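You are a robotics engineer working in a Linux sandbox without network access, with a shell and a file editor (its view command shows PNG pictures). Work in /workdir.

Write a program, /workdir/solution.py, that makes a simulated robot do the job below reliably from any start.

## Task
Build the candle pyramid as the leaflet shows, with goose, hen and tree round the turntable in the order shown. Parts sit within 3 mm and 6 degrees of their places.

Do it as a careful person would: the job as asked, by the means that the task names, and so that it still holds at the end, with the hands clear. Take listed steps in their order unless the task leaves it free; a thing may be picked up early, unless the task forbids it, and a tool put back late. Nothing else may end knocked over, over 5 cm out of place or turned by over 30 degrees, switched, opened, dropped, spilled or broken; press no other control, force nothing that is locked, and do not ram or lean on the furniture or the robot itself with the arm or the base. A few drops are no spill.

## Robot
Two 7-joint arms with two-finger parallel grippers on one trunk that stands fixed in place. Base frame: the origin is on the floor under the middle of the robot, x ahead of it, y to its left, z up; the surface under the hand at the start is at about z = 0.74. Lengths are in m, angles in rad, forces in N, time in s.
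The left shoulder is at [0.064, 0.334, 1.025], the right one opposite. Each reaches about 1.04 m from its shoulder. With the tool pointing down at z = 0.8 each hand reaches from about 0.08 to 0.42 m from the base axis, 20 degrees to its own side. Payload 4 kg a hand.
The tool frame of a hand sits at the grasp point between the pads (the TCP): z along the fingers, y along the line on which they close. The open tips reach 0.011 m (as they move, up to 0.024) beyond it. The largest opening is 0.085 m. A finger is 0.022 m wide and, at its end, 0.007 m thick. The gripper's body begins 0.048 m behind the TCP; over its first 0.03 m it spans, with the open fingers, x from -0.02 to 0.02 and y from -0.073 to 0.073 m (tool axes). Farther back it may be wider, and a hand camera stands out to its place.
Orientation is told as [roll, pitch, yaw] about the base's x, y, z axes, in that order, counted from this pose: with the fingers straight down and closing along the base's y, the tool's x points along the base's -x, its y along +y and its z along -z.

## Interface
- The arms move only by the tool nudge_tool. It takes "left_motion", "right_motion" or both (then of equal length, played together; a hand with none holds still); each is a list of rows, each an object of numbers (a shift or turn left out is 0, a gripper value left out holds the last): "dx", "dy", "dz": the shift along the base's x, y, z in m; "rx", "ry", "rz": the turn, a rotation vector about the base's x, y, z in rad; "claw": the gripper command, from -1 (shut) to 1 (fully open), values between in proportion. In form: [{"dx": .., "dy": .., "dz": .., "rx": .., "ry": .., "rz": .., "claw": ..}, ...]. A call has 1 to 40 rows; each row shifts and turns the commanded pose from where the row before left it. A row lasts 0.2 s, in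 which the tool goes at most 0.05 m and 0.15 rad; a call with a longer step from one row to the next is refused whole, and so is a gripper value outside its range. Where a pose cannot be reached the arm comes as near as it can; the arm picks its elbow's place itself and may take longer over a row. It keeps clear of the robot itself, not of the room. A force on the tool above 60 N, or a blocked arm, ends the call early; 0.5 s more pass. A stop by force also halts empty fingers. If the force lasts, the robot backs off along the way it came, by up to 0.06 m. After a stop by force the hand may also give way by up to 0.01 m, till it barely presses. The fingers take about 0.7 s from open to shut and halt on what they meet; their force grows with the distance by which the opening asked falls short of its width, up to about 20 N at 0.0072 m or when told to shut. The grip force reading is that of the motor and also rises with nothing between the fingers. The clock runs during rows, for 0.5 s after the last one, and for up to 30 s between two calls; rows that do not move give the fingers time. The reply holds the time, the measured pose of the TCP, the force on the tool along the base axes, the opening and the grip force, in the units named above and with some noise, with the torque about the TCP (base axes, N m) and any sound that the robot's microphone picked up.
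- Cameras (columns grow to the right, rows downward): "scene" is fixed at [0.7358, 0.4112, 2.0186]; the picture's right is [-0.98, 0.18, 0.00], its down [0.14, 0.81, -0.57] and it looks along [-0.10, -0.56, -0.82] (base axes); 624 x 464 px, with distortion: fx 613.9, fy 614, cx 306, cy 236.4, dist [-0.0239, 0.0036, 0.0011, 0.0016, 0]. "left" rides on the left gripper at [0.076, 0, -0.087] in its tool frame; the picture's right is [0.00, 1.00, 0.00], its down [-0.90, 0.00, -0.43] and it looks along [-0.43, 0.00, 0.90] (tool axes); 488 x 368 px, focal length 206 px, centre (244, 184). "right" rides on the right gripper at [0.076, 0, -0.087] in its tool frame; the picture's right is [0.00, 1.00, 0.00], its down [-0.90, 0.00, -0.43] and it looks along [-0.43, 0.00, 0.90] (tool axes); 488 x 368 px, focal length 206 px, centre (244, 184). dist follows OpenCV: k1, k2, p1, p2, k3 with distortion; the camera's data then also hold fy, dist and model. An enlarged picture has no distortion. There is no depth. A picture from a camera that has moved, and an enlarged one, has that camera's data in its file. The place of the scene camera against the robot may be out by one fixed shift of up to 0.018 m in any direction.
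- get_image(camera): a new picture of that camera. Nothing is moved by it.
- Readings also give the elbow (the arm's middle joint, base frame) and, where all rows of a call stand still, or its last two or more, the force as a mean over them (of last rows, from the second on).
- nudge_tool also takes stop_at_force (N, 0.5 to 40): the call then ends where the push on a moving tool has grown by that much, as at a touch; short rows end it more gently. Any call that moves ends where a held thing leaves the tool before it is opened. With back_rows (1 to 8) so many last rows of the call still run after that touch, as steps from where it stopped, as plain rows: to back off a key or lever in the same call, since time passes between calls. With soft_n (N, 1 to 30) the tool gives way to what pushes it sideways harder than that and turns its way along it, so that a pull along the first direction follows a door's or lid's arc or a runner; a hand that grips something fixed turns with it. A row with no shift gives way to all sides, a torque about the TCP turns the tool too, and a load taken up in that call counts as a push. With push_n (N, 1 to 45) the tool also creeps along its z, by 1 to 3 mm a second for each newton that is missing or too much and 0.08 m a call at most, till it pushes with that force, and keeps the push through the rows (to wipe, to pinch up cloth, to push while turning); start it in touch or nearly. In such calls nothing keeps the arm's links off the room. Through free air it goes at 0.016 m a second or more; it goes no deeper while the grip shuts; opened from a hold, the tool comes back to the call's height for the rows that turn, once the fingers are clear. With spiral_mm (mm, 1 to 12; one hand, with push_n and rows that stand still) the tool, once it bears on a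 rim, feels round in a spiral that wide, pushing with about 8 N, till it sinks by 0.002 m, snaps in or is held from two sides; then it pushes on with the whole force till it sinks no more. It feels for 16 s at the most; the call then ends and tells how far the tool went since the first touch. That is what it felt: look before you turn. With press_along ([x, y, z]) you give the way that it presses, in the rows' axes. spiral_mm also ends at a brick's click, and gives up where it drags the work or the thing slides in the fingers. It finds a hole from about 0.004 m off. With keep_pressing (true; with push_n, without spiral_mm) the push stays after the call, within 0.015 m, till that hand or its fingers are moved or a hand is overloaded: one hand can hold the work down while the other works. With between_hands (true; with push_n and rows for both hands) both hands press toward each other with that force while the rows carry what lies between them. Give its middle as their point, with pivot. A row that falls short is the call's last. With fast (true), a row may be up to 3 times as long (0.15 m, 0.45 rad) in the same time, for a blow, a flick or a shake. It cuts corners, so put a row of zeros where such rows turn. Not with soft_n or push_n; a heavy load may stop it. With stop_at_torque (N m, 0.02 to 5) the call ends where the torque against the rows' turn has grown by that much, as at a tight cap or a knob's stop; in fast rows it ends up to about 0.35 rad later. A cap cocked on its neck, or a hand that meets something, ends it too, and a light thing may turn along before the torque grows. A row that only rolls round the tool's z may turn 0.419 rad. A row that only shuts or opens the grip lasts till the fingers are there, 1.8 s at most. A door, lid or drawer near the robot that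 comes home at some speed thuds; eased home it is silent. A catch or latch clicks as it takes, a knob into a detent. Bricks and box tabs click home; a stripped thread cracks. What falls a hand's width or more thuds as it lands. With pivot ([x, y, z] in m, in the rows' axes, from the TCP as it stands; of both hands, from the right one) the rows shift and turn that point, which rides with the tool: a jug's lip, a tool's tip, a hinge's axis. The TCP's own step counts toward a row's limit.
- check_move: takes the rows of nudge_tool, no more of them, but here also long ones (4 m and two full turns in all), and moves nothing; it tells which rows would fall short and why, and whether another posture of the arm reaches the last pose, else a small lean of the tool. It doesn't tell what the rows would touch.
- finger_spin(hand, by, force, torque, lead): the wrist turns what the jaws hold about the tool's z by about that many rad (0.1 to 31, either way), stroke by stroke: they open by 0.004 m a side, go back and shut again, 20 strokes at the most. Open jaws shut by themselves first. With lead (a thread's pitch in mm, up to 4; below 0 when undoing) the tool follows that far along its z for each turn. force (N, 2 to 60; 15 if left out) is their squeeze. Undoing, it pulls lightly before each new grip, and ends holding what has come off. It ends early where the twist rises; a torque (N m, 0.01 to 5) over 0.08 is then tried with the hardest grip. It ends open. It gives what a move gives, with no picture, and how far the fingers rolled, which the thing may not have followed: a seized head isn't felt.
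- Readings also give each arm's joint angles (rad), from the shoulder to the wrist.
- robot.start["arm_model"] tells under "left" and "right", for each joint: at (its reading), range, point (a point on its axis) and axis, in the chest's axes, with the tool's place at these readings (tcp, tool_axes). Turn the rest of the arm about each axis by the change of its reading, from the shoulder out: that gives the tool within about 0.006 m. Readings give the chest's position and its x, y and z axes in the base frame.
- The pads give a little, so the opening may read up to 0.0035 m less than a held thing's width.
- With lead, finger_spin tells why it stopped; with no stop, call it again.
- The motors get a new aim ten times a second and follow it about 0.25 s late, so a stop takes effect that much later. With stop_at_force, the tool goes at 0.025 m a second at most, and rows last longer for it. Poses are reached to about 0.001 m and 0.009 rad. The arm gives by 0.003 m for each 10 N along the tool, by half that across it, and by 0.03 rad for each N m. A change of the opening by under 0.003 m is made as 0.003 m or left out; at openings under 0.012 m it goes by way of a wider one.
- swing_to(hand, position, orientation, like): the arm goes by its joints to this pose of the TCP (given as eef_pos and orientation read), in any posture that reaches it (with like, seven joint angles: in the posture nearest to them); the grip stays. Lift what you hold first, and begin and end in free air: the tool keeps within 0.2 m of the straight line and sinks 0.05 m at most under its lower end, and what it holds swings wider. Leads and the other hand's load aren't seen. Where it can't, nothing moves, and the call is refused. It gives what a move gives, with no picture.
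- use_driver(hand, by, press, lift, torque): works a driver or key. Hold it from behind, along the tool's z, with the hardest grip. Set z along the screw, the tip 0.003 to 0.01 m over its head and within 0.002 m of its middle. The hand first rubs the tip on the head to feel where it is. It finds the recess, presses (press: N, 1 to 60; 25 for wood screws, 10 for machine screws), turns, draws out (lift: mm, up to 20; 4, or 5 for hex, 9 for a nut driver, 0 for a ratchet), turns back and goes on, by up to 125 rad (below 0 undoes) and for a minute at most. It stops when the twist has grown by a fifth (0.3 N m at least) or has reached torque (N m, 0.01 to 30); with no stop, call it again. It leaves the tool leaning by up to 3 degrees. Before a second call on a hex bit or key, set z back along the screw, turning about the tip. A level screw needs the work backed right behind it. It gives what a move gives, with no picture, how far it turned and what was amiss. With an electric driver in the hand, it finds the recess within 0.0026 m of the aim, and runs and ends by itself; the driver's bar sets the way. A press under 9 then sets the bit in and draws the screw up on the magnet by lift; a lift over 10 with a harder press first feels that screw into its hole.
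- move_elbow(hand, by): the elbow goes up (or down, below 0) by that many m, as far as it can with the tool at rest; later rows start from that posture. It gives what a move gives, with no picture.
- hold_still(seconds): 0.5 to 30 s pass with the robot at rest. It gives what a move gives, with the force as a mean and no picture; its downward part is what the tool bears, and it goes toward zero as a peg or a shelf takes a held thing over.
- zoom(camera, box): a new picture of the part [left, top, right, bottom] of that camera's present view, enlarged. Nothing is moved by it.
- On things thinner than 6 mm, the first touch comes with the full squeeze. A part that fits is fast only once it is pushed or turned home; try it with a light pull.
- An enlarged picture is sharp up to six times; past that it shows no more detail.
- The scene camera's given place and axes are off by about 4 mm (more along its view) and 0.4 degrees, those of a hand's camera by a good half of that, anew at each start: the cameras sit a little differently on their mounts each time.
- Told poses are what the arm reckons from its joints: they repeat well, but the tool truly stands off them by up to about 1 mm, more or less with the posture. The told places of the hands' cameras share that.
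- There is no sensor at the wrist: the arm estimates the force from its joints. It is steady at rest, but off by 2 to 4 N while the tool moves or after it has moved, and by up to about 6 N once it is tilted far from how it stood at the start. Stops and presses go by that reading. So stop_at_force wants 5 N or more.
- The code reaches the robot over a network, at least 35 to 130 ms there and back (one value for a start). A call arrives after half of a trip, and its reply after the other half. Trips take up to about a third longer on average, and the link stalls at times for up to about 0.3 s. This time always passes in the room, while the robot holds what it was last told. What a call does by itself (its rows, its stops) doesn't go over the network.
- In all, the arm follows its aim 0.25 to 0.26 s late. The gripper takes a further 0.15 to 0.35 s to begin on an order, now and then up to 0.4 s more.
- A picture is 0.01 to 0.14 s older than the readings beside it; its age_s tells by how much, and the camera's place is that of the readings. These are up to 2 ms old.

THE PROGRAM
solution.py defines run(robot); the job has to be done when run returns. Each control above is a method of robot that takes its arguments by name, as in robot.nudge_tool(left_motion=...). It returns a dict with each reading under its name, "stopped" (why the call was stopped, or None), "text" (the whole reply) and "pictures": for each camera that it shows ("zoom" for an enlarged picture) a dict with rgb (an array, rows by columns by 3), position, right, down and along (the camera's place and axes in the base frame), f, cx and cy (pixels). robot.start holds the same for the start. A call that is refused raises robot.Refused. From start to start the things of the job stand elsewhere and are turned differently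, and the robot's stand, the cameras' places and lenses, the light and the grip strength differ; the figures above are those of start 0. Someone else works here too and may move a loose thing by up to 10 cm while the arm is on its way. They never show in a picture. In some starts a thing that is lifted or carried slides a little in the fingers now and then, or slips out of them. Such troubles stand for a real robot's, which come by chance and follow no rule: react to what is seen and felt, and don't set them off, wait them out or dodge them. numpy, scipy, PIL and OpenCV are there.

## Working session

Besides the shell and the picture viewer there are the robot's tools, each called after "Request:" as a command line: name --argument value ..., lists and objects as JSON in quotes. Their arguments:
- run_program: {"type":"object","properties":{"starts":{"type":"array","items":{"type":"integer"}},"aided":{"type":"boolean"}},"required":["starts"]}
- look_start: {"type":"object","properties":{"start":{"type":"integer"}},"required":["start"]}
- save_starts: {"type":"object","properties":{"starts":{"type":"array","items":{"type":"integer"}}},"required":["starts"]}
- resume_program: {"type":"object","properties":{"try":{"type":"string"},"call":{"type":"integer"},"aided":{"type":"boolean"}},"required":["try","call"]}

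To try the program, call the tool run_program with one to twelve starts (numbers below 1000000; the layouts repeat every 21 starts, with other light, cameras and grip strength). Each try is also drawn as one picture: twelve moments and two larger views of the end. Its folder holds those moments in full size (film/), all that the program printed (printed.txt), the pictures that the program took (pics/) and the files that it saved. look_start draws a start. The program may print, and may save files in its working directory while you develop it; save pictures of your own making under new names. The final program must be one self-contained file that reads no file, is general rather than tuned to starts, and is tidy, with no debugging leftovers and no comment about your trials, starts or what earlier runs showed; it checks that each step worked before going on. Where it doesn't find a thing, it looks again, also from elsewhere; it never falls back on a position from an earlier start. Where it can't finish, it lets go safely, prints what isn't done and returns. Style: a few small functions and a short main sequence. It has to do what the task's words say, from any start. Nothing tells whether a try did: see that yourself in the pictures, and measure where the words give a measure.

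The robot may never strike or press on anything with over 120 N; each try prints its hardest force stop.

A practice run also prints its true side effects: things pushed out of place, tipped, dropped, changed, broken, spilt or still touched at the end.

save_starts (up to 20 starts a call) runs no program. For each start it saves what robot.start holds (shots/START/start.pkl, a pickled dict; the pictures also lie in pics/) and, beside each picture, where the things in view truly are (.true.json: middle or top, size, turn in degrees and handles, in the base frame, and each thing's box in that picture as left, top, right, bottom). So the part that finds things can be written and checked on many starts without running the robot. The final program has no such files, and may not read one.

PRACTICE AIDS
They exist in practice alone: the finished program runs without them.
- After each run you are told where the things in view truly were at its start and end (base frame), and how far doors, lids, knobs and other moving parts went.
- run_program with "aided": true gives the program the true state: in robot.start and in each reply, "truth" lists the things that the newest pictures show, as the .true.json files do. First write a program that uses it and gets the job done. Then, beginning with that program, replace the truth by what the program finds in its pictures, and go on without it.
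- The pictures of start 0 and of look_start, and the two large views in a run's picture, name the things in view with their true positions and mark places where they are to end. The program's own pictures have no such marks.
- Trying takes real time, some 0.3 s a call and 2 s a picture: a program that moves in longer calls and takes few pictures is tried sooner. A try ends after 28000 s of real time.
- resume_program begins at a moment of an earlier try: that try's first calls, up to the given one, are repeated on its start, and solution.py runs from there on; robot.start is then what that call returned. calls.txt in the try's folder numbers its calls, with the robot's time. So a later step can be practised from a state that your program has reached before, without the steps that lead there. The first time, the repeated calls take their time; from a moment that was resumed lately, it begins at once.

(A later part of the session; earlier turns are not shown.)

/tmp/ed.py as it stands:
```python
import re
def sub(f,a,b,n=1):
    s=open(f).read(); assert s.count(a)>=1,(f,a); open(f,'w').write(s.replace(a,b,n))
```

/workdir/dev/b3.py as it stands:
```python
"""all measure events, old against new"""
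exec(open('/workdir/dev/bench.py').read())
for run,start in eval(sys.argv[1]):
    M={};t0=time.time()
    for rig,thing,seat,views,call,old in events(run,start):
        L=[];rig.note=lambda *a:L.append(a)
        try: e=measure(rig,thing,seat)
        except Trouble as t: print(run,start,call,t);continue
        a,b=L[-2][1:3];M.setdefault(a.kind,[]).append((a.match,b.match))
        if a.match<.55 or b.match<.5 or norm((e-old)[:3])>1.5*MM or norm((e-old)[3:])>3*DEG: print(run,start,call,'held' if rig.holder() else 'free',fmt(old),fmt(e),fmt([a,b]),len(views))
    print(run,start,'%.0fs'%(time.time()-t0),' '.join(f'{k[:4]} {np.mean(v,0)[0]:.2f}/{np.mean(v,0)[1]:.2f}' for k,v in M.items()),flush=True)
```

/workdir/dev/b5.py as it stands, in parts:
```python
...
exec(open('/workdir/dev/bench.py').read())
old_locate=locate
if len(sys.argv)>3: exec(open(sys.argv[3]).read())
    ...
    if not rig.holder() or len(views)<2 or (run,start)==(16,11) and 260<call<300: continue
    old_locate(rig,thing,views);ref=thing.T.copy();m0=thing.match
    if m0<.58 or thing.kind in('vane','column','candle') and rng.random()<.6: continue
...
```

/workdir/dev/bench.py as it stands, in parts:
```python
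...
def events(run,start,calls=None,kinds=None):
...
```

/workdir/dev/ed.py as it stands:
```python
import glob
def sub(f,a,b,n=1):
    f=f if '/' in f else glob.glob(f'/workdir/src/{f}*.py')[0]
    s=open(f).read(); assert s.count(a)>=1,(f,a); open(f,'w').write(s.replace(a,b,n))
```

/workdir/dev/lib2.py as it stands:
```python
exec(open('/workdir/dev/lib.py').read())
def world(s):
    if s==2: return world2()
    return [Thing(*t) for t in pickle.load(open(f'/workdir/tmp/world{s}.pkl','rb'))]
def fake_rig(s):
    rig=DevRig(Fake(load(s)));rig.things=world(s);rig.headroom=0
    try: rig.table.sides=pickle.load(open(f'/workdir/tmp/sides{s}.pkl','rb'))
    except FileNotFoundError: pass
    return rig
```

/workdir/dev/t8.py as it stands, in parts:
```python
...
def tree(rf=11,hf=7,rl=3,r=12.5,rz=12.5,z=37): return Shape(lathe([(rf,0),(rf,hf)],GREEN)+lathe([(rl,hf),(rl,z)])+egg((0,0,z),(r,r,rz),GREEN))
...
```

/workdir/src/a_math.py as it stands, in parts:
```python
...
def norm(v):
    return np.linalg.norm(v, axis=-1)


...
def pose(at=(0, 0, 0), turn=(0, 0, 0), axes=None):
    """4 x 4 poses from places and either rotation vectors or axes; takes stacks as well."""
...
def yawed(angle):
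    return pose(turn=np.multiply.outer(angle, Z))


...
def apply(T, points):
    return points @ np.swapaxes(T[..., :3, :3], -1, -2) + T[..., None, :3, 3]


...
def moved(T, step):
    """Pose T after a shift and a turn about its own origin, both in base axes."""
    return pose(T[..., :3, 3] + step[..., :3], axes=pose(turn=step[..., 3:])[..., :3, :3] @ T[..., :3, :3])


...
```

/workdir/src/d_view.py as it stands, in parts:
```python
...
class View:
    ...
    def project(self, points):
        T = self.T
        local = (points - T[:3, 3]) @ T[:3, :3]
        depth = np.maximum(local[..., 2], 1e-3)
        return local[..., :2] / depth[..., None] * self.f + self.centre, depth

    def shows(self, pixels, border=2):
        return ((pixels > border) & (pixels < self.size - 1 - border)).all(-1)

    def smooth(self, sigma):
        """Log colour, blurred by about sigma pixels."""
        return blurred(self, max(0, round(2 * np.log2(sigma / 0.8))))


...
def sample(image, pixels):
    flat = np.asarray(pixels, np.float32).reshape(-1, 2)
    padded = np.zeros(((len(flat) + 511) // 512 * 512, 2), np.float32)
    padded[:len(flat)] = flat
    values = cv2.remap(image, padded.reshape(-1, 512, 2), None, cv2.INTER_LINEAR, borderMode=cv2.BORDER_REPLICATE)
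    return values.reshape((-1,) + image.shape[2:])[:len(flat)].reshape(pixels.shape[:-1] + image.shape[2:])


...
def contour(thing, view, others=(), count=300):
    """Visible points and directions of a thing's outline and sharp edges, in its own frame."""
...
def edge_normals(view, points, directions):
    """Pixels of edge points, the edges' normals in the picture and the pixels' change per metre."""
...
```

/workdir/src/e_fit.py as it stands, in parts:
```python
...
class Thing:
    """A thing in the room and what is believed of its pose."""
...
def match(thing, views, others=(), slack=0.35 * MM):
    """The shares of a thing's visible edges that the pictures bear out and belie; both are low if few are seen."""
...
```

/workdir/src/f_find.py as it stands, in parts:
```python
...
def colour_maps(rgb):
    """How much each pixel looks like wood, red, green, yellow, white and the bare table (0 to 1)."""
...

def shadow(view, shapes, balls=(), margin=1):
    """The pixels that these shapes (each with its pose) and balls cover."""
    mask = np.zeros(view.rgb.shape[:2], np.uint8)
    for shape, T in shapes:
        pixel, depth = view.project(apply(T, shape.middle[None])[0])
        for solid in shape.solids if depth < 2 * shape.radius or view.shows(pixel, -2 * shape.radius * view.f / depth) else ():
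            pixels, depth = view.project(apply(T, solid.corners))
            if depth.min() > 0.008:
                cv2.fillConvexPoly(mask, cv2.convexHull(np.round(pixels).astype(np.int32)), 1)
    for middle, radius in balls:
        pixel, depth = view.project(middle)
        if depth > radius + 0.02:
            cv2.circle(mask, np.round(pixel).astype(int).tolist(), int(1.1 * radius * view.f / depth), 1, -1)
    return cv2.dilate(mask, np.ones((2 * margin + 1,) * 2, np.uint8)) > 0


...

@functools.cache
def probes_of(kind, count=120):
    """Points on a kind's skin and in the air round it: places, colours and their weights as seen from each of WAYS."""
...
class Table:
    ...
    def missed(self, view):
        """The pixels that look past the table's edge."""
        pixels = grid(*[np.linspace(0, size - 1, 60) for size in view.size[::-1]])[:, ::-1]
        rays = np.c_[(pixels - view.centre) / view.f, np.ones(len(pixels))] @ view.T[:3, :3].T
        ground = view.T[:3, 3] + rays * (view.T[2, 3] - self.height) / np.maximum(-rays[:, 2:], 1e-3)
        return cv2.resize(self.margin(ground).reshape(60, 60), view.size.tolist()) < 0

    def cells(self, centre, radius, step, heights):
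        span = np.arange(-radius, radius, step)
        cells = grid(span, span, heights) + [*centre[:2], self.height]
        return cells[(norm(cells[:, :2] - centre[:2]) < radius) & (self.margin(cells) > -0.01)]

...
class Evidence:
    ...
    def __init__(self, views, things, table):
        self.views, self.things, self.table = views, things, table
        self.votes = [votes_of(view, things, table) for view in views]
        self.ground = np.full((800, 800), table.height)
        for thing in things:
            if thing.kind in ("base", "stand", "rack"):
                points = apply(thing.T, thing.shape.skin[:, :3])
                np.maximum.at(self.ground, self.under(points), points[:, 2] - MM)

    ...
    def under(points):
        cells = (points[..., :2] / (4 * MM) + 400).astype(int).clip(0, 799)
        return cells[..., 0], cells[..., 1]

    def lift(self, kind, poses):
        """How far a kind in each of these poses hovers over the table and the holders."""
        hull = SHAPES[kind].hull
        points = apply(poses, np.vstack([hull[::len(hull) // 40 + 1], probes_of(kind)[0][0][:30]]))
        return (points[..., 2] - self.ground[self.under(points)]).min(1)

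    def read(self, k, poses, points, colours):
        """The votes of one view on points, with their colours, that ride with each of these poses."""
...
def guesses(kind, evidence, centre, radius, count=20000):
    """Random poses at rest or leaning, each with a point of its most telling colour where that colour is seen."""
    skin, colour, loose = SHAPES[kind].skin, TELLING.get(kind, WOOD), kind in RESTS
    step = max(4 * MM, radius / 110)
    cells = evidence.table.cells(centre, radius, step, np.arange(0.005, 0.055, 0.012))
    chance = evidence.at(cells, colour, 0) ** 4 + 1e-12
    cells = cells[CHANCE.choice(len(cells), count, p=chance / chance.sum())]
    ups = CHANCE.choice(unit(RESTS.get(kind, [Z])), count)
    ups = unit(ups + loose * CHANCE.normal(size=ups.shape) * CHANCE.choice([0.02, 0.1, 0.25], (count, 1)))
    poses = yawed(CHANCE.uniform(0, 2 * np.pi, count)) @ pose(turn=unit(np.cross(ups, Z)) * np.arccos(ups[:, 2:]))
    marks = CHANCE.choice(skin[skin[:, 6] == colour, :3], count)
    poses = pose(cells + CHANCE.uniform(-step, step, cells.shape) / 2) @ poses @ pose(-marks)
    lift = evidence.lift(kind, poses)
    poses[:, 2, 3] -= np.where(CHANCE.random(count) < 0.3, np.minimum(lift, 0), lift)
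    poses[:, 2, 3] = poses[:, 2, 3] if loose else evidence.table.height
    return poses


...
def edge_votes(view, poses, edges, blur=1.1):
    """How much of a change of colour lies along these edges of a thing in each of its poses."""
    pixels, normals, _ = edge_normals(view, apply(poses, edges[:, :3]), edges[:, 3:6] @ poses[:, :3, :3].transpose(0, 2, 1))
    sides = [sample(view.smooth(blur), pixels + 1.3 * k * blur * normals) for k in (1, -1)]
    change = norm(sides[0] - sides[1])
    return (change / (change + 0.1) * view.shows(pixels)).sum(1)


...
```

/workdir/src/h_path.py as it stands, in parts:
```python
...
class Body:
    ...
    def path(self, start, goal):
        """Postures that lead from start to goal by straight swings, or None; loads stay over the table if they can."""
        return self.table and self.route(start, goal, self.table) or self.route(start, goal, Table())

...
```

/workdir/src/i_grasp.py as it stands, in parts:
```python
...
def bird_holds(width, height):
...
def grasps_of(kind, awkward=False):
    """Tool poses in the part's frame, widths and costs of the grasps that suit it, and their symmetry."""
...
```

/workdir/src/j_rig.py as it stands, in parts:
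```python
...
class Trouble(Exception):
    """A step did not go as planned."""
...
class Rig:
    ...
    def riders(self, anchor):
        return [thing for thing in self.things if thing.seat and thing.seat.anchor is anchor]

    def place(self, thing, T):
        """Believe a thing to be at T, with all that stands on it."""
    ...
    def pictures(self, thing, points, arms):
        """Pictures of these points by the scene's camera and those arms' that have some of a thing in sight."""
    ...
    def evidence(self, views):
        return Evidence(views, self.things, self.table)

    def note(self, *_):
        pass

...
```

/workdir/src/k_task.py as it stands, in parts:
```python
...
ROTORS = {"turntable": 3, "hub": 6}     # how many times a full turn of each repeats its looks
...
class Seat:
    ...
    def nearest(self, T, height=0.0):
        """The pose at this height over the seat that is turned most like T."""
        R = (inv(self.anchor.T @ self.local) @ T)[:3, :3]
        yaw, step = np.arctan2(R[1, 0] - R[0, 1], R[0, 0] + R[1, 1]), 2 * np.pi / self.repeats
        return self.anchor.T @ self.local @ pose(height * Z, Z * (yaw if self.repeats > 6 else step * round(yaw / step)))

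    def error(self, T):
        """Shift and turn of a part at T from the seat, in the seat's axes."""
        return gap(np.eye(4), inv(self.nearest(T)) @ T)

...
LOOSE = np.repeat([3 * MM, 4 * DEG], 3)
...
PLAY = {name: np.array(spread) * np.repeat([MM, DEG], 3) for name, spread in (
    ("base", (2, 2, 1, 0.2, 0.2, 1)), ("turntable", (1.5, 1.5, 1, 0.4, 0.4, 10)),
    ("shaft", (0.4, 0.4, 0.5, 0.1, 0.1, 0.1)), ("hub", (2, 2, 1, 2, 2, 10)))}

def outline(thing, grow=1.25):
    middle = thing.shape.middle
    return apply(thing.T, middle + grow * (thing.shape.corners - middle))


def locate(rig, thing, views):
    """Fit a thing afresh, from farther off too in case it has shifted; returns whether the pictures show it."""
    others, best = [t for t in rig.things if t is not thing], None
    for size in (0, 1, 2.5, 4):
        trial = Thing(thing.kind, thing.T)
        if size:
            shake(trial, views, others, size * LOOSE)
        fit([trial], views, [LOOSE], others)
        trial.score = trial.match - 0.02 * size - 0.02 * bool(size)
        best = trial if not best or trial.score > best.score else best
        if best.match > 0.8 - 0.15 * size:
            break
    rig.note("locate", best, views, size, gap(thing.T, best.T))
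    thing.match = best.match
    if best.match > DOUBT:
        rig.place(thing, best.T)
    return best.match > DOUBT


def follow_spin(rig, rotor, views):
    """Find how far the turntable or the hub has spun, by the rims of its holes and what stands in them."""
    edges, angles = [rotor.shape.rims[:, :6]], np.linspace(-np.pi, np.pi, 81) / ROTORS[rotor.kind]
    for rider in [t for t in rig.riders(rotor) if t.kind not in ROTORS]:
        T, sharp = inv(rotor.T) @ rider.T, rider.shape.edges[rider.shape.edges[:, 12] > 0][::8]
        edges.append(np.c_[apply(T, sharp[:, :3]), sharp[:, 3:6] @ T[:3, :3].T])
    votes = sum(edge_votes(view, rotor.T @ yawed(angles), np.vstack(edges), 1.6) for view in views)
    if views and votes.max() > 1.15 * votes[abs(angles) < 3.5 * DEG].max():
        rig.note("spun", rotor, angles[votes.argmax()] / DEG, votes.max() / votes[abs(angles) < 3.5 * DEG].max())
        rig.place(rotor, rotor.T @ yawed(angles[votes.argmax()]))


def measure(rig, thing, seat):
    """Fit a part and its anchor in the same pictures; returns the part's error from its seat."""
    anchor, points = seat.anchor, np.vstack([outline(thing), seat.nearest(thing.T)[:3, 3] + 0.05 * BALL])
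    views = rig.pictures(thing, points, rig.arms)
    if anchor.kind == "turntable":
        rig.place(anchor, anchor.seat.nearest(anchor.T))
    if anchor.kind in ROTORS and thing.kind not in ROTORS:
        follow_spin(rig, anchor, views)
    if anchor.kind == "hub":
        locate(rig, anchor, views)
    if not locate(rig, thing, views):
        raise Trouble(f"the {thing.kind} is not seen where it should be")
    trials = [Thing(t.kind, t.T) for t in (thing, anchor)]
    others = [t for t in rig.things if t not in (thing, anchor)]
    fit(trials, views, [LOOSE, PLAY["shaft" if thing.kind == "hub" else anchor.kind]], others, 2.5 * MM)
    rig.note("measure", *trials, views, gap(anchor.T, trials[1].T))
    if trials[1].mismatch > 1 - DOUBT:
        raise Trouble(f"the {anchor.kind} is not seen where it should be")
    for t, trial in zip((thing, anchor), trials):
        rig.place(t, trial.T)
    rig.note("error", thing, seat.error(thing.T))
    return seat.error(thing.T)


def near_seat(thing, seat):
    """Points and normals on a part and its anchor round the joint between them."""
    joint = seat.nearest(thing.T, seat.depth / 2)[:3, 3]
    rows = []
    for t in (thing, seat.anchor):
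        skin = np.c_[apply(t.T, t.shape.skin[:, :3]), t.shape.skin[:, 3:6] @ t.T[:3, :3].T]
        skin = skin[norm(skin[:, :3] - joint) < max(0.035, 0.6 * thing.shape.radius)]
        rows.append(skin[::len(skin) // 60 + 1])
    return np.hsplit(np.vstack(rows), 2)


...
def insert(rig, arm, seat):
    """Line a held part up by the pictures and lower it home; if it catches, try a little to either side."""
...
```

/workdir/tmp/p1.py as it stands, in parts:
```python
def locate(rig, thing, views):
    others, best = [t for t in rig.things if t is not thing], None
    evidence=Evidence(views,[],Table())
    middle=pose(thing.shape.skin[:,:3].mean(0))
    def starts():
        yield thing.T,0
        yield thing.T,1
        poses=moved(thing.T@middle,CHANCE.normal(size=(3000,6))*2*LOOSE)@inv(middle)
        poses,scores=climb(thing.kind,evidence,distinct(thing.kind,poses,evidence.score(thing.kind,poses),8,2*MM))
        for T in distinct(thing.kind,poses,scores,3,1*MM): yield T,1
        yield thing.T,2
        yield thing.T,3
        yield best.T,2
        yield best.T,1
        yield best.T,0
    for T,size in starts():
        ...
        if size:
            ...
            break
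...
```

View /workdir/tmp/v.png

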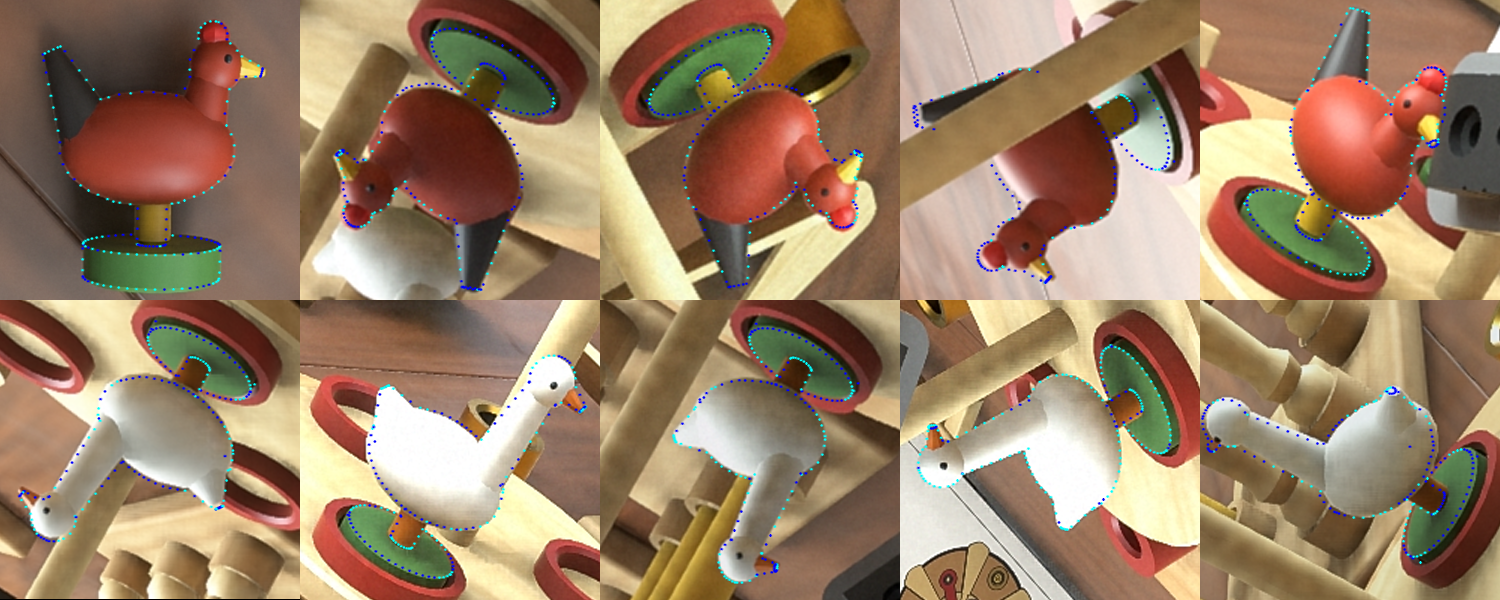

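```bash
cd /workdir; export OPENBLAS_NUM_THREADS=1; python3 - <<'EOF'
import sys,re;sys.path.insert(0,'dev')
from ed import sub
sub('i_grasp','def bird_holds(width, height):','def bird_holds():')
sub('i_grasp','2 * np.hypot(width * np.cos(roll * DEG), height * np.sin(roll * DEG))','np.hypot(16.8 * np.cos(roll * DEG), 17.8 * np.sin(roll * DEG))')
sub('i_grasp','''bird_holds(*{"goose": (8.4, 8.2), "hen": (8.4, 8.7)}[kind]), 1''','bird_holds(), 1')
sub('i_grasp','''(1.7 if kind == "goose" else 0.7) * MM''','0.7 * MM')
EOF
python3 -c "
exec(open('dev/lib.py').read())
print([len(grasps_of(k)[0]) for k in FIGURES])"
(timeout 570 python3 dev/b5.py "[(16,11),(16,44),(16,16)]" goose,hen tmp/p1.py > tmp/o1.txt &  timeout 570 python3 dev/b5.py "[(16,11),(16,44),(16,16)]" goose,hen tmp/p2.py > tmp/o2.txt; wait); tail -n 2 tmp/o1.txt; tail -n 40 tmp/o2.txt
```

```text
[112, 156, 62]
goose 30 good 0.53 lost 0.00 wrong 0.47 t 1.1
hen 51 good 0.76 lost 0.00 wrong 0.24 t 1.4
  16 11 196 goose 3 0.85>0.81 [-0.1 -0.5 0.1 | -2.0 0.0 -7.3]
  16 11 200 goose 3 0.68>0.71 [0.3 0.5 0.6 | -1.5 0.2 -7.7]
  16 11 203 goose 2 0.76>0.47 [-5.2 -5.5 -1.7 | -2.2 -17.9 -11.9]
  16 11 257 hen 2 0.58>0.74 [2.0 0.2 -0.6 | 1.4 -6.9 2.7]
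  16 11 257 hen 2 0.58>0.79 [2.0 -0.0 -0.2 | 0.0 -6.2 5.5]
  16 11 257 hen 2 0.58>0.78 [2.0 -0.0 -0.3 | -0.0 -6.4 5.5]
  16 11 317 hen 2 0.79>0.67 [-3.0 -3.6 -1.3 | -0.0 0.5 -19.3]
  16 11 391 hen 3 0.80>0.71 [1.7 0.2 0.9 | 0.0 -2.7 -0.1]
  16 11 391 hen 3 0.80>0.61 [0.1 0.4 0.5 | 6.1 1.1 -12.9]
  16 11 399 hen 3 0.73>0.60 [-0.1 0.5 -0.0 | 5.2 0.6 -10.3]
  16 11 399 hen 3 0.73>0.56 [0.0 0.6 -0.1 | 6.6 0.4 -13.4]
  16 11 403 hen 3 0.76>0.59 [0.4 1.4 0.1 | 9.9 0.6 -18.5]
  16 11 403 hen 3 0.76>0.61 [2.0 1.2 0.6 | 3.9 -3.4 -5.6]
  16 11 403 hen 3 0.76>0.61 [2.1 0.7 1.6 | -1.7 -2.2 6.1]
  16 11 519 hen 2 0.82>0.73 [0.1 -0.0 0.8 | -1.9 2.3 4.1]
  16 11 522 hen 2 0.84>0.55 [3.1 -1.2 5.2 | -0.5 -1.2 -3.6]
  16 11 522 hen 2 0.84>0.55 [2.1 2.0 -0.8 | 8.8 -10.3 -8.7]
  16 11 522 hen 2 0.84>0.61 [-8.5 -3.5 13.6 | -6.0 35.5 15.6]
  16 11 525 hen 2 0.66>0.46 [1.0 -2.7 -4.8 | -6.3 -8.3 4.0]
  16 44 131 goose 2 0.74>0.53 [-0.9 -4.3 -0.5 | -7.3 0.5 -5.9]
  16 44 131 goose 2 0.74>0.49 [5.1 2.3 -9.8 | 8.0 -7.5 31.4]
  16 44 137 goose 2 0.66>0.56 [-0.2 3.2 -1.1 | 5.1 -0.1 4.5]
  16 44 137 goose 2 0.66>0.57 [-0.2 3.1 -0.9 | 4.9 -0.2 4.3]
  16 16 123 goose 2 0.83>0.65 [-0.7 1.2 1.1 | -0.9 -4.3 -1.4]
  16 16 126 goose 2 0.78>0.50 [2.3 0.5 0.6 | -5.2 -10.8 -28.9]
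  16 16 126 goose 2 0.78>0.54 [4.1 1.1 -0.0 | 8.3 -12.0 -9.4]
  16 16 126 goose 2 0.78>0.61 [4.1 0.7 -0.7 | -0.4 -6.2 -0.9]
  16 16 129 goose 2 0.80>0.55 [2.5 3.1 -2.2 | 12.7 -8.4 -10.3]
  16 16 129 goose 2 0.80>0.54 [2.1 2.1 0.4 | 11.1 -5.2 -9.6]
  16 16 156 hen 2 0.78>0.62 [-2.5 -0.5 -1.5 | -1.1 4.2 -0.3]
goose 30 good 0.53 lost 0.03 wrong 0.43 t 1.3
hen 48 good 0.65 lost 0.00 wrong 0.35 t 1.3
```

```bash
cd /workdir; export OPENBLAS_NUM_THREADS=1; cat tmp/p2.py > tmp/p3.py; cat >> tmp/p3.py <<'EOF'
def shake(thing, views, others, spread):
    middle = pose(thing.shape.skin[:, :3].mean(0))
    for size in np.geomspace(1,.25,10):
        outlines = [(view, contour(thing, view, others, 35)) for view in views]
        for _ in range(2):
            steps = CHANCE.normal(size=(150, 6)) * size * spread * (CHANCE.random((150, 6)) < 0.6)
            steps[0]=0
            poses = moved(thing.T @ middle, steps) @ inv(middle)
            votes = sum(edge_votes(view, poses, edges, max(1, 2 * MM * size * view.f / view.project(thing.T[:3, 3])[1]))
                        for view, edges in outlines if len(edges))
            thing.T = poses[np.argmax(votes)]
EOF
cat tmp/p2.py > tmp/p4.py; cat >> tmp/p4.py <<'EOF'
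@functools.lru_cache(8)
def cmaps(view): 
    m=colour_maps(view.rgb);return [np.ascontiguousarray(cv2.GaussianBlur(m[...,k].astype(np.float32),(0,0),1.5)) for k in range(5)]
def cvotes(view,poses,edges,colours,blur):
    pixels, normals, _ = edge_normals(view, apply(poses, edges[:, :3]), edges[:, 3:6] @ poses[:, :3, :3].transpose(0, 2, 1))
    at=[pixels + 1.3 * k * blur * normals for k in (1,-1)]
    sides = [sample(view.smooth(blur), p) for p in at]
    change = norm(sides[0] - sides[1])
    g=np.full(change.shape,.6)
    for c in set(colours)-{OTHER}:
        i=colours==c;g[:,i]=np.maximum(*[sample(cmaps(view)[c],p[:,i]) for p in at])
    return (change / (change + 0.1) * view.shows(pixels)*(.3+.7*g)).sum(1)
def shake(thing, views, others, spread):
    middle = pose(thing.shape.skin[:, :3].mean(0));tree=cKDTree(thing.shape.skin[:,:3])
    for size in (1, 0.7, 0.5, 0.3):
        outlines = [(view, contour(thing, view, others, 35)) for view in views]
        outlines=[(v,e,thing.shape.skin[tree.query(e[:,:3])[1],6].astype(int)) for v,e in outlines if len(e)]
        for _ in range(4):
            steps = CHANCE.normal(size=(100, 6)) * size * spread * (CHANCE.random((100, 6)) < 0.6)
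            poses = np.vstack([[thing.T], moved(thing.T @ middle, steps) @ inv(middle)])
            votes = sum(cvotes(view, poses, edges,c, max(1, 2 * MM * size * view.f / view.project(thing.T[:3, 3])[1]))
                        for view, edges,c in outlines)
            thing.T = poses[np.argmax(votes)]
EOF
sed -i 's/^old_locate=locate/old_locate=locate;old_shake=shake/' dev/b5.py
sed -i 's/    old_locate(rig,thing,views);ref/    old_locate(rig,thing,views);locate(rig,thing,views);ref/' dev/b5.py
(timeout 570 python3 dev/b5.py "[(16,11),(16,44),(16,16)]" goose,hen tmp/p3.py > tmp/o1.txt &  timeout 570 python3 dev/b5.py "[(16,11),(16,44),(16,16)]" goose,hen tmp/p4.py > tmp/o2.txt; wait); tail -n 2 tmp/o1.txt; tail -n 2 tmp/o2.txt
```

```text
goose 30 good 0.63 lost 0.00 wrong 0.37 t 1.6
hen 48 good 0.75 lost 0.00 wrong 0.25 t 1.4
goose 30 good 0.63 lost 0.00 wrong 0.37 t 1.1
hen 51 good 0.82 lost 0.00 wrong 0.18 t 1.0
```

```bash
cd /workdir; export OPENBLAS_NUM_THREADS=1; python3 - <<'EOF'
import sys,re;sys.path.insert(0,'dev')
from ed import sub
s=open('src/k_task.py').read()
a=s.index('def locate');b=s.index('def near_seat')
s=s[:a]+'''def locate(rig, thing, views):
    """Fit a thing afresh, from farther off too in case it has shifted; returns whether the pictures show it."""
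    others, best, middle = [t for t in rig.things if t is not thing], None, pose(thing.shape.middle)
    for count, size in enumerate((0, 1, 2, 1, 3, 2) * 3):
        trial = Thing(thing.kind, best.T if count % 2 else thing.T)
        if size:
            shake(trial, views, others, size * LOOSE)
        fit([trial], views, [LOOSE], others)
        trial.score = trial.match - 0.02 * bool(count) - 6 * norm(gap(thing.T @ middle, trial.T @ middle)[:3])
        best = trial if not best or trial.score > best.score else best
        if best.match > 0.78 - 0.02 * count:
            break
    rig.note("locate", best, views, count, gap(thing.T, best.T))
    if seen := best.match > max(DOUBT, SURE - 0.1 - 0.04 * thing.failures):
        rig.place(thing, best.T)
    thing.match = best.match
    return seen


def follow_spin(rig, rotor, views):
    """Find how far the turntable or the hub has spun, by the rims of its holes and what stands in them."""
    edges, angles = [rotor.shape.rims[:, :6]], np.linspace(-np.pi, np.pi, 81) / ROTORS[rotor.kind]
    for rider in [t for t in rig.riders(rotor) if t.kind not in ROTORS]:
        T, sharp = inv(rotor.T) @ rider.T, rider.shape.edges[rider.shape.edges[:, 12] > 0][::8]
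        edges.append(np.c_[apply(T, sharp[:, :3]), sharp[:, 3:6] @ T[:3, :3].T])
    votes = np.zeros(len(angles))
    for view in views:
        seen = Thing(rotor.kind, rotor.T)
        fit([seen], [view], [PLAY[rotor.kind] * [1, 1, 1, 1, 1, 0.001]], [t for t in rig.things if t is not rotor])
        votes += edge_votes(view, seen.T @ yawed(angles), np.vstack(edges), 1.6)
    rig.note("votes", votes, angles)
    if votes.max() > 1.15 * votes[abs(angles) < 3.5 * DEG].max():
        rig.note("spun", rotor, angles[votes.argmax()] / DEG, votes.max() / votes[abs(angles) < 3.5 * DEG].max())
        rig.place(rotor, rotor.T @ yawed(angles[votes.argmax()]))


def measure(rig, thing, seat):
    """Fit a part and its anchor in the same pictures; returns the part's error from its seat."""
    anchor, points = seat.anchor, np.vstack([outline(thing), seat.nearest(thing.T)[:3, 3] + 0.05 * BALL])
    views = rig.pictures(thing, points, rig.arms)
    if anchor.kind == "turntable":
        rig.place(anchor, anchor.seat.nearest(anchor.T))
    if thing.kind != "hub":
        if anchor.kind in ROTORS:
            follow_spin(rig, anchor, views)
        if anchor.kind == "hub" or match(anchor, views, rig.things, 2 * MM)[1] > 0.3:
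            locate(rig, anchor, views)
    if not locate(rig, thing, views):
        raise Trouble(f"the {thing.kind} is not seen where it should be")
    trials = [Thing(t.kind, t.T) for t in (thing, anchor)]
    others = [t for t in rig.things if t not in (thing, anchor)]
    fit(trials, views, [LOOSE, PLAY["shaft" if thing.kind == "hub" else anchor.kind]], others, 2.5 * MM)
    rig.note("measure", *trials, views, gap(anchor.T, trials[1].T))
    if trials[1].mismatch > 1 - DOUBT:
        raise Trouble(f"the {anchor.kind} is not seen where it should be")
    for t, trial in zip((thing, anchor), trials):
        rig.place(t, trial.T)
    rig.note("error", thing, seat.error(thing.T))
    return seat.error(thing.T)


'''+s[b:]
open('src/k_task.py','w').write(s)
EOF
cat > dev/b11.py <<'EOF'
"""follow_spin: perturb the rotor's yaw, count recoveries; and the anchors' mismatch"""
exec(open('/workdir/dev/bench.py').read())
if len(sys.argv)>2: exec(open(sys.argv[2]).read())
rng=np.random.default_rng(0);R={};MM_={}
for run,start in eval(sys.argv[1]):
  for rig,thing,seat,views,call,old in events(run,start):
    a=seat.anchor
    if thing.kind=='hub' or (run,start)==(16,11) and 288<call<500: continue
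    MM_.setdefault(a.kind,[]).append(match(a,views,rig.things,2*MM)[1])
    if a.kind not in ROTORS: continue
    T0=a.T;res=[]
    for d in(0,rng.choice([-1,1])*rng.uniform(6,25)):
        rig.place(a,T0@yawed(d*DEG));follow_spin(rig,a,views);e=gap(T0,a.T)[5]/DEG;res.append(abs(e)<4.5)
        if abs(e)>4.5: print(run,start,call,a.kind,len(rig.riders(a)),len(views),'%.0f -> %.0f'%(d,e))
    R.setdefault(a.kind,[]).append(res)
print({k:(len(v),np.mean(v,0)) for k,v in R.items()});print({k:np.percentile(v,[50,80,95,100]) for k,v in MM_.items()})
EOF
timeout 500 python3 dev/b11.py "[(16,11),(16,44),(16,16)]"
```

```text
16 11 200 turntable 0 3 7 -> 7
16 11 262 turntable 1 1 22 -> 7
16 11 264 turntable 1 1 6 -> 6
16 11 266 turntable 1 1 -7 -> -7
16 11 282 turntable 1 3 -7 -> -7
16 11 288 turntable 1 2 -19 -> -19
16 11 522 turntable 1 2 -13 -> -13
16 11 527 turntable 1 1 19 -> -9
16 11 556 turntable 2 3 9 -> 9
16 11 560 turntable 2 3 16 -> 16
16 11 564 turntable 2 3 12 -> 12
16 11 913 hub 2 3 9 -> 9
16 11 1041 hub 4 3 24 -> 24
16 44 134 turntable 0 2 8 -> 8
16 44 161 turntable 1 3 6 -> 6
16 44 580 hub 2 1 -7 -> -7
16 16 126 turntable 0 2 9 -> 9
16 16 135 turntable 0 3 -7 -> -7
16 16 153 turntable 1 2 22 -> 5
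16 16 156 turntable 1 2 -13 -> -13
16 16 162 turntable 1 3 -7 -> -7
16 16 180 turntable 2 3 -11 -> -11
16 16 188 turntable 2 3 8 -> 8
16 16 198 turntable 2 3 -13 -> -13
16 16 569 hub 1 3 9 -> 9
16 16 657 hub 2 3 23 -> 23
{'turntable': (51, array([1.    , 0.5882])), 'hub': (75, array([1.    , 0.9333]))}
{'base': array([0.0456, 0.0675, 0.0945, 0.1479]), 'turntable': array([0.0367, 0.0472, 0.0715, 0.0794]), 'hub': array([0.0347, 0.0546, 0.1098, 0.1935])}
```

```bash
cd /workdir; export OPENBLAS_NUM_THREADS=1; python3 - <<'EOF'
import sys,re;sys.path.insert(0,'dev')
from ed import sub
sub('k_task','''    if thing.kind != "hub":
        if anchor.kind in ROTORS:
            follow_spin(rig, anchor, views)
        if anchor.kind == "hub" or match(anchor, views, rig.things, 2 * MM)[1] > 0.3:
            locate(rig, anchor, views)
''','''    if anchor.kind in ROTORS and thing.kind not in ROTORS:
        follow_spin(rig, anchor, views)
        locate(rig, anchor, views)
''')
sub('k_task','''    rig.note("votes", votes, angles)\n''','')
sub('k_task','''    edges, angles = [rotor.shape.rims[:, :6]], np.linspace(-np.pi, np.pi, 81) / ROTORS[rotor.kind]
''','''    edges, angles = [rotor.shape.rims[:, :6]], np.linspace(-np.pi, np.pi, 81) / ROTORS[rotor.kind]
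''')
sub('dev/b11.py','follow_spin(rig,a,views);e=','follow_spin(rig,a,views);locate(rig,a,views);e=')
sub('dev/b11.py','MM_.setdefault(a.kind,[]).append(match(a,views,rig.things,2*MM)[1])','')
sub('dev/b11.py','''        if abs(e)>4.5''','''        if not d: MM_.setdefault(a.kind,[]).append([a.match,norm(gap(T0,a.T)[3:5])/DEG,norm(gap(T0,a.T)[:3])/MM])
        if abs(e)>4.5''')
sub('dev/b11.py','np.percentile(v,[50,80,95,100])','np.percentile(v,[0,10,50,90,100],0)')
EOF
timeout 500 python3 dev/b11.py "[(16,11),(16,44),(16,16)]"
```

```text
16 11 262 turntable 1 1 22 -> -7
16 11 1041 hub 4 3 24 -> 52
16 16 569 hub 1 3 0 -> 5
16 16 569 hub 1 3 9 -> 5
{'turntable': (51, array([1.    , 0.9804])), 'hub': (75, array([0.9867, 0.9733]))}
{'turntable': array([[0.608 , 0.0042, 0.141 ],
       [0.6506, 0.0456, 0.3658],
       [0.6905, 0.2638, 0.6958],
       [0.7632, 1.1818, 1.5465],
       [0.8128, 2.6901, 2.2598]]), 'hub': array([[0.638 , 0.0029, 0.1173],
       [0.7223, 0.0417, 0.2034],
       [0.8245, 0.3045, 0.6162],
       [0.8784, 2.5875, 1.2746],
       [0.9042, 5.7105, 2.5088]])}
```

```bash
cd /workdir; export OPENBLAS_NUM_THREADS=1; python3 - <<'EOF'
import sys,re;sys.path.insert(0,'dev')
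from ed import sub
sub('k_task','def locate(rig, thing, views):','def locate(rig, thing, views, spread=LOOSE):')
sub('k_task','''            shake(trial, views, others, size * LOOSE)
        fit([trial], views, [LOOSE], others)''','''            shake(trial, views, others, size * spread)
        fit([trial], views, [spread], others)''')
sub('k_task','        locate(rig, anchor, views)','        locate(rig, anchor, views, PLAY[anchor.kind])')
sub('k_task','(1.5, 1.5, 1, 0.4, 0.4, 10)','(1.5, 1.5, 1, 0.5, 0.5, 6)')
sub('k_task','(2, 2, 1, 2, 2, 10)','(2, 2, 1, 2, 2, 6)')
sub('dev/b11.py','locate(rig,a,views);e=','locate(rig,a,views,PLAY[a.kind]);e=')
EOF
(timeout 500 python3 dev/b11.py "[(16,11),(16,44),(16,16)]" > tmp/o1.txt & timeout 500 python3 dev/b3.py "[(16,11),(16,44),(16,16)]" > tmp/o2.txt; wait); cat tmp/o1.txt; cut -c1-170 tmp/o2.txt
```

```text
16 11 262 turntable 1 1 22 -> -9
16 11 1041 hub 4 3 24 -> 8
16 16 569 hub 1 3 0 -> 5
16 16 569 hub 1 3 9 -> 5
{'turntable': (51, array([1.    , 0.9804])), 'hub': (75, array([0.9867, 0.9733]))}
{'turntable': array([[0.6156, 0.0032, 0.0864],
       [0.6555, 0.0337, 0.2657],
       [0.6933, 0.1286, 0.5631],
       [0.7571, 1.0874, 1.5167],
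       [0.8008, 3.5081, 3.0933]]), 'hub': array([[0.6465, 0.003 , 0.1058],
       [0.7356, 0.0408, 0.1594],
       [0.8223, 0.312 , 0.4709],
       [0.8789, 2.4968, 1.0878],
       [0.9042, 5.8448, 2.7661]])}
16 11 257 held [1.9 1.2 22.2 | 3.0 -0.2 -0.2] [2.0 0.7 28.3 | 5.8 2.9 -15.0] [hen(0.76) turntable(0.69)] 2
16 11 260 held [-3.3 -2.7 -10.7 | -14.1 -8.8 5.7] [0.5 -0.0 12.5 | 1.3 2.1 -12.5] [hen(0.84) turntable(0.66)] 2
16 11 262 held [0.8 0.6 6.6 | -1.1 -0.6 0.8] [7.5 -2.0 3.0 | -12.7 -5.1 23.1] [hen(0.54) turntable(0.67)] 1
16 11 264 held [0.9 0.2 6.0 | -0.6 0.2 0.5] [6.7 -7.1 3.7 | -14.4 -11.6 3.3] [hen(0.50) turntable(0.82)] 1
16 11 266 the hen is not seen where it should be
16 11 269 the hen is not seen where it should be
16 11 272 the hen is not seen where it should be
16 11 274 held [0.1 0.3 8.9 | -1.1 2.0 0.7] [-1.3 -1.6 3.4 | 0.9 3.2 -7.9] [hen(0.58) turntable(0.79)] 1
16 11 276 held [1.0 -1.0 -0.7 | -2.1 -1.8 0.9] [-4.8 1.9 0.4 | 6.4 13.2 10.3] [hen(0.60) turntable(0.75)] 1
16 11 282 free [1.1 0.4 2.5 | -0.9 4.4 -15.5] [1.1 0.6 1.1 | -0.7 1.6 -19.6] [hen(0.59) turntable(0.68)] 3
16 11 288 free [8.1 1.6 2.7 | -0.9 4.4 -6.8] [1.9 0.6 1.3 | -0.2 1.0 -24.5] [hen(0.65) turntable(0.71)] 2
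16 11 295 held [5.0 -0.3 26.8 | 0.4 -4.8 15.0] [-8.8 -0.3 23.9 | 1.7 -4.6 -18.5] [hen(0.82) turntable(0.72)] 2
16 11 314 held [-1.8 -1.4 26.7 | 0.2 -0.2 -3.4] [-5.9 -0.8 26.5 | 0.5 0.3 -10.7] [hen(0.85) turntable(0.71)] 2
16 11 317 held [0.2 0.1 7.2 | 0.2 -0.5 -0.1] [-3.6 0.3 6.6 | 0.6 -0.1 -8.1] [hen(0.80) turntable(0.72)] 2
16 11 391 held [-1.0 0.4 27.6 | 0.7 0.9 -0.2] [-4.0 -0.5 27.3 | -0.1 1.2 -7.3] [hen(0.80) turntable(0.70)] 3
16 11 395 held [0.4 -0.9 6.7 | -2.1 -1.6 -1.2] [-3.4 -0.6 6.4 | -0.9 0.7 -7.2] [hen(0.76) turntable(0.72)] 3
16 11 399 held [-0.0 -0.4 7.3 | -1.0 -0.6 -1.2] [-3.9 0.2 7.0 | 1.3 2.0 -5.7] [hen(0.74) turntable(0.69)] 3
16 11 403 held [-0.5 0.8 7.7 | 0.8 0.9 0.9] [-4.2 1.2 7.2 | 2.6 2.9 -4.4] [hen(0.74) turntable(0.69)] 3
16 11 527 held [0.1 -1.6 -0.9 | -1.4 -1.2 -1.8] [1.1 -0.6 1.1 | -2.9 1.2 0.3] [hen(0.68) turntable(0.80)] 1
16 11 533 free [-1.6 0.1 -0.1 | -0.3 0.7 -1.4] [-0.1 0.0 -0.0 | -0.2 0.5 0.3] [hen(0.84) turntable(0.72)] 3
16 11 1033 held [4.2 1.3 41.3 | -2.2 2.2 -0.5] [2.4 0.2 37.9 | -2.1 1.7 0.0] [vane(0.85) hub(0.88)] 3
16 11 1037 held [0.2 0.3 23.0 | 0.8 -0.4 -0.1] [-1.3 -0.9 18.8 | 0.5 -0.9 0.4] [vane(0.85) hub(0.82)] 3
16 11 1041 held [-2.4 0.9 21.2 | -3.0 -5.7 1.8] [-3.1 0.0 18.7 | -2.8 -5.5 2.2] [vane(0.82) hub(0.84)] 3
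16 11 1045 held [-0.3 -0.0 22.4 | 0.8 -0.3 0.4] [-2.3 -0.9 19.0 | 1.9 -0.1 0.6] [vane(0.79) hub(0.81)] 3
16 11 1049 held [-0.0 0.3 21.9 | 1.0 -0.8 0.6] [-2.3 -0.6 18.9 | 1.4 -0.4 -0.2] [vane(0.77) hub(0.83)] 3
16 11 1053 held [-1.2 0.3 20.4 | -1.6 0.2 -0.8] [-2.2 -0.1 18.8 | -0.2 0.3 -0.5] [vane(0.76) hub(0.81)] 3
16 11 1057 held [-1.7 0.0 21.3 | 0.7 -1.0 -0.4] [-3.0 -0.6 19.5 | 1.0 -1.1 0.1] [vane(0.82) hub(0.81)] 3
16 11 1061 held [-0.2 0.2 21.4 | 0.5 -2.5 1.2] [-2.6 -0.6 18.7 | 1.6 -1.7 0.1] [vane(0.72) hub(0.79)] 3
16 11 1065 held [-1.4 0.3 20.7 | 0.0 -0.2 -0.8] [-2.1 -0.6 18.8 | 1.7 0.0 -1.1] [vane(0.77) hub(0.81)] 3
16 11 1069 held [-1.0 0.8 21.0 | 0.1 0.5 -0.3] [-2.0 -0.2 19.1 | 0.5 0.8 -0.5] [vane(0.82) hub(0.81)] 3
16 11 1073 held [-1.4 0.7 20.7 | 0.1 -0.9 -0.5] [-2.3 0.1 18.9 | 1.7 -0.6 -0.7] [vane(0.73) hub(0.80)] 3
16 11 1077 held [-0.7 0.9 21.5 | 0.6 -0.9 -0.3] [-2.2 -0.1 19.0 | 2.2 -0.5 -0.7] [vane(0.74) hub(0.78)] 3
16 11 1081 held [-0.3 1.2 22.0 | 0.5 -1.6 0.2] [-2.2 0.0 18.9 | 1.8 -0.9 -0.4] [vane(0.76) hub(0.79)] 3
16 11 129s turn 0.70/0.74 goos 0.82/0.71 hen 0.72/0.72 tree 0.88/0.65 colu 0.68/0.79 yoke 0.66/0.85 cand 0.82/0.75 hub 0.87/0.77 vane 0.80/0.84
16 44 175 free [1.1 -0.5 -0.6 | -0.2 -0.3 0.4] [-0.6 0.1 0.2 | -0.2 -0.2 -0.3] [hen(0.87) turntable(0.69)] 3
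16 44 91s turn 0.69/0.81 goos 0.75/0.72 hen 0.81/0.68 tree 0.84/0.63 colu 0.67/0.72 yoke 0.67/0.86 cand 0.89/0.73 hub 0.85/0.74 vane 0.84/0.81
16 16 162 free [-0.9 0.7 0.5 | 0.2 0.7 0.5] [0.2 -0.6 0.3 | -0.3 0.6 0.5] [hen(0.86) turntable(0.70)] 3
16 16 337 held [-1.3 -0.4 36.2 | -0.2 0.1 0.0] [-1.0 -0.5 39.8 | 0.0 0.2 -0.0] [candle(0.84) base(0.69)] 3
16 16 341 held [-0.8 -0.7 18.6 | -0.7 0.6 0.0] [-0.1 -0.1 22.2 | 0.1 0.2 -0.0] [candle(0.83) base(0.67)] 3
16 16 381 held [1.0 1.4 0.1 | 1.0 -0.9 0.0] [-0.5 1.9 -0.5 | 0.9 0.3 0.0] [candle(0.75) base(0.82)] 2
16 16 640 held [-0.2 -1.6 46.7 | -0.3 0.5 -0.1] [-1.0 -0.1 45.9 | -0.0 0.1 -0.8] [vane(0.62) hub(0.63)] 3
16 16 62s turn 0.76/0.83 goos 0.82/0.69 hen 0.84/0.75 tree 0.88/0.67 colu 0.76/0.78 yoke 0.75/0.88 cand 0.84/0.75 hub 0.88/0.81 vane 0.82/0.82
```

```bash
cd /workdir; export OPENBLAS_NUM_THREADS=1; python3 - <<'EOF'
import sys,re;sys.path.insert(0,'dev')
from ed import sub
def between(f,a,b,new):
    import glob
    f=glob.glob(f'/workdir/src/{f}*.py')[0];s=open(f).read();i=s.index(a);j=s.index(b,i) if b else len(s);open(f,'w').write(s[:i]+new+s[j:])
between('f_find','def shadow','@functools.cache\ndef probes_of','''def shadows(view, shapes, balls=(), margin=1):
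    """The pixels that these shapes (each with its pose) and balls cover, colour by colour."""
    masks = np.zeros((OTHER + 1,) + view.rgb.shape[:2], np.uint8)
    for shape, T in shapes:
        pixel, depth = view.project(apply(T, shape.middle[None])[0])
        for solid in shape.solids if depth < 2 * shape.radius or view.shows(pixel, -2 * shape.radius * view.f / depth) else ():
            pixels, depth = view.project(apply(T, solid.corners))
            if depth.min() > 0.008:
                cv2.fillConvexPoly(masks[solid.colour], cv2.convexHull(np.round(pixels).astype(np.int32)), 1)
    for middle, radius in balls:
        pixel, depth = view.project(middle)
        if depth > radius + 0.02:
            cv2.circle(masks[OTHER], np.round(pixel).astype(int).tolist(), int(1.1 * radius * view.f / depth), 1, -1)
    return np.stack([cv2.dilate(mask, np.ones((2 * margin + 1,) * 2, np.uint8)) for mask in masks], -1) > 0


def votes_of(view, things, table):
    """Each pixel's vote on each colour: 100 for, -100 against, -1 if a known thing explains it, 0 if it cannot tell."""
    if view.votes is None:
        maps, (hands, *balls) = colour_maps(view.rgb), view.body
        doubt = 0.6 * maps[..., :BARE].max(-1, keepdims=True) * (1 - maps)
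        view.votes = np.round(50 * (2 * maps - 1 + doubt)).astype(np.int8) * 2 | 1
        view.votes[shadows(view, hands, zip(*balls), 4).any(-1)] = 0
    votes, known = view.votes.copy(), shadows(view, [(t.shape, t.T) for t in things])
    covered = known.any(-1, keepdims=True)
    alike = cv2.dilate(np.uint8(known[..., :OTHER] | known[..., OTHER:]), np.ones((5, 5), np.uint8)) > 0
    votes[covered & (votes != 0) & (alike | (votes < 0) | (np.arange(OTHER) >= WHITE))] = -1
    votes[(votes > 0) & table.missed(view)[..., None]] = -1
    return np.pad(votes, ((1, 1), (1, 1), (0, 0)))


''')
sub('f_find','''            if thing.kind in ("base", "stand", "rack"):
                points = apply(thing.T, thing.shape.skin[:, :3])
''','''            if thing.kind in ("base", "stand", "rack") or thing.kind == "turntable" and thing.seat:
                points = apply(thing.T, thing.shape.skin[thing.shape.skin[:, 2] < 0.05, :3])
''')
sub('f_find','''    chance = evidence.at(cells, colour, 0)''','''    cells[:, 2] += evidence.ground[evidence.under(cells)] - evidence.table.height
    chance = evidence.at(cells, colour, 0)''')
sub('f_find','hovers over the table and the holders.','hovers over the table and the flat things on it.')
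EOF
grep -n "shadow(" dev/*.py src/*.py | head; cat dev/r1.py | head -40; cat dev/q6.py | head -30
```

```text
exec(open('/workdir/dev/logs.py').read())
for run,start in ((16,16),(16,44),(16,11),(15,22),(15,26)):
    st,log=readlog(run,start);N=pickle.load(open(rundir(run,start)+'/notes.pkl','rb'))
    for i,n in enumerate(N):
        w=n['line'].split()
        if w[3]=='closed' and 'vane' in N[i-1]['line'] and N[i-1]['focus']==[]:
            rack=[T for k,T in n['things'] if k=='rack']
            if not rack: continue
            call=int(w[0]);r=log[call-1][2];h=[j for j,x in enumerate(N[i+1]['hands']) if x[0]]
            if not h: continue
            side=('left','right')[h[0]];T=n['things'][N[i+1]['hands'][h[0]][0]][1];L=inv(rack[0])@T
            if abs(L[2,3]-.0336)<.004 and abs(L[0,3])<.005:
                a=Arm(st,side);a.read(r);G=inv(T)@a.T
                print(run,start,call,'in rack',(L[:3,3]*1000).round(1),(Rotation.from_matrix((L@yawed(np.array(-np.pi/2 if L[1,0]>.5 else np.pi/2 if L[1,0]<-.5 else 0)))[:3,:3]).as_rotvec()/DEG).round(1),L[:2,0].round(1),'grip',(G[:3,3]*1000).round(0),G[:3,2].round(1),w[5:7],r[side+'_force'],log[call][2][side+'_force'])
"""things that no arm can pick when the rest of their kind is gone"""
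exec(open('/workdir/dev/lib2.py').read())
for s in eval(sys.argv[1]):
    rig=fake_rig(s);out=[]
    for kind in STEPS:
        tools,widths,costs,turns=grasps_of(kind);ts=all_of(rig,kind)
        for i,t in enumerate(ts):
            n=[]
            if kind in('vane','yoke','goose','hen'):
              for arm in rig.arms:
                a=Access(arm,Space(rig.table.height,rig.clouds(ts)),t.T@turns@tools[:,None],widths,lift_of(t));c=0
                for k in range(len(tools)):
                    while np.isfinite(a.cost[k]).any() and not a.settle(k): pass
                n.append(int(np.isfinite(a.cost).any(1).sum()))
              if sum(n)<5: out.append(f"{kind}{i} {t.T[:3,3].round(3)} {Rotation.from_matrix(t.T[:3,:3]).as_euler('xyz',degrees=True).round()} {n}")
        for t in ts:
            st=free_seats(rig,kind)[0];t.T=st.poses()[0];t.seat=st
    print(s,'; '.join(out),flush=True)
```

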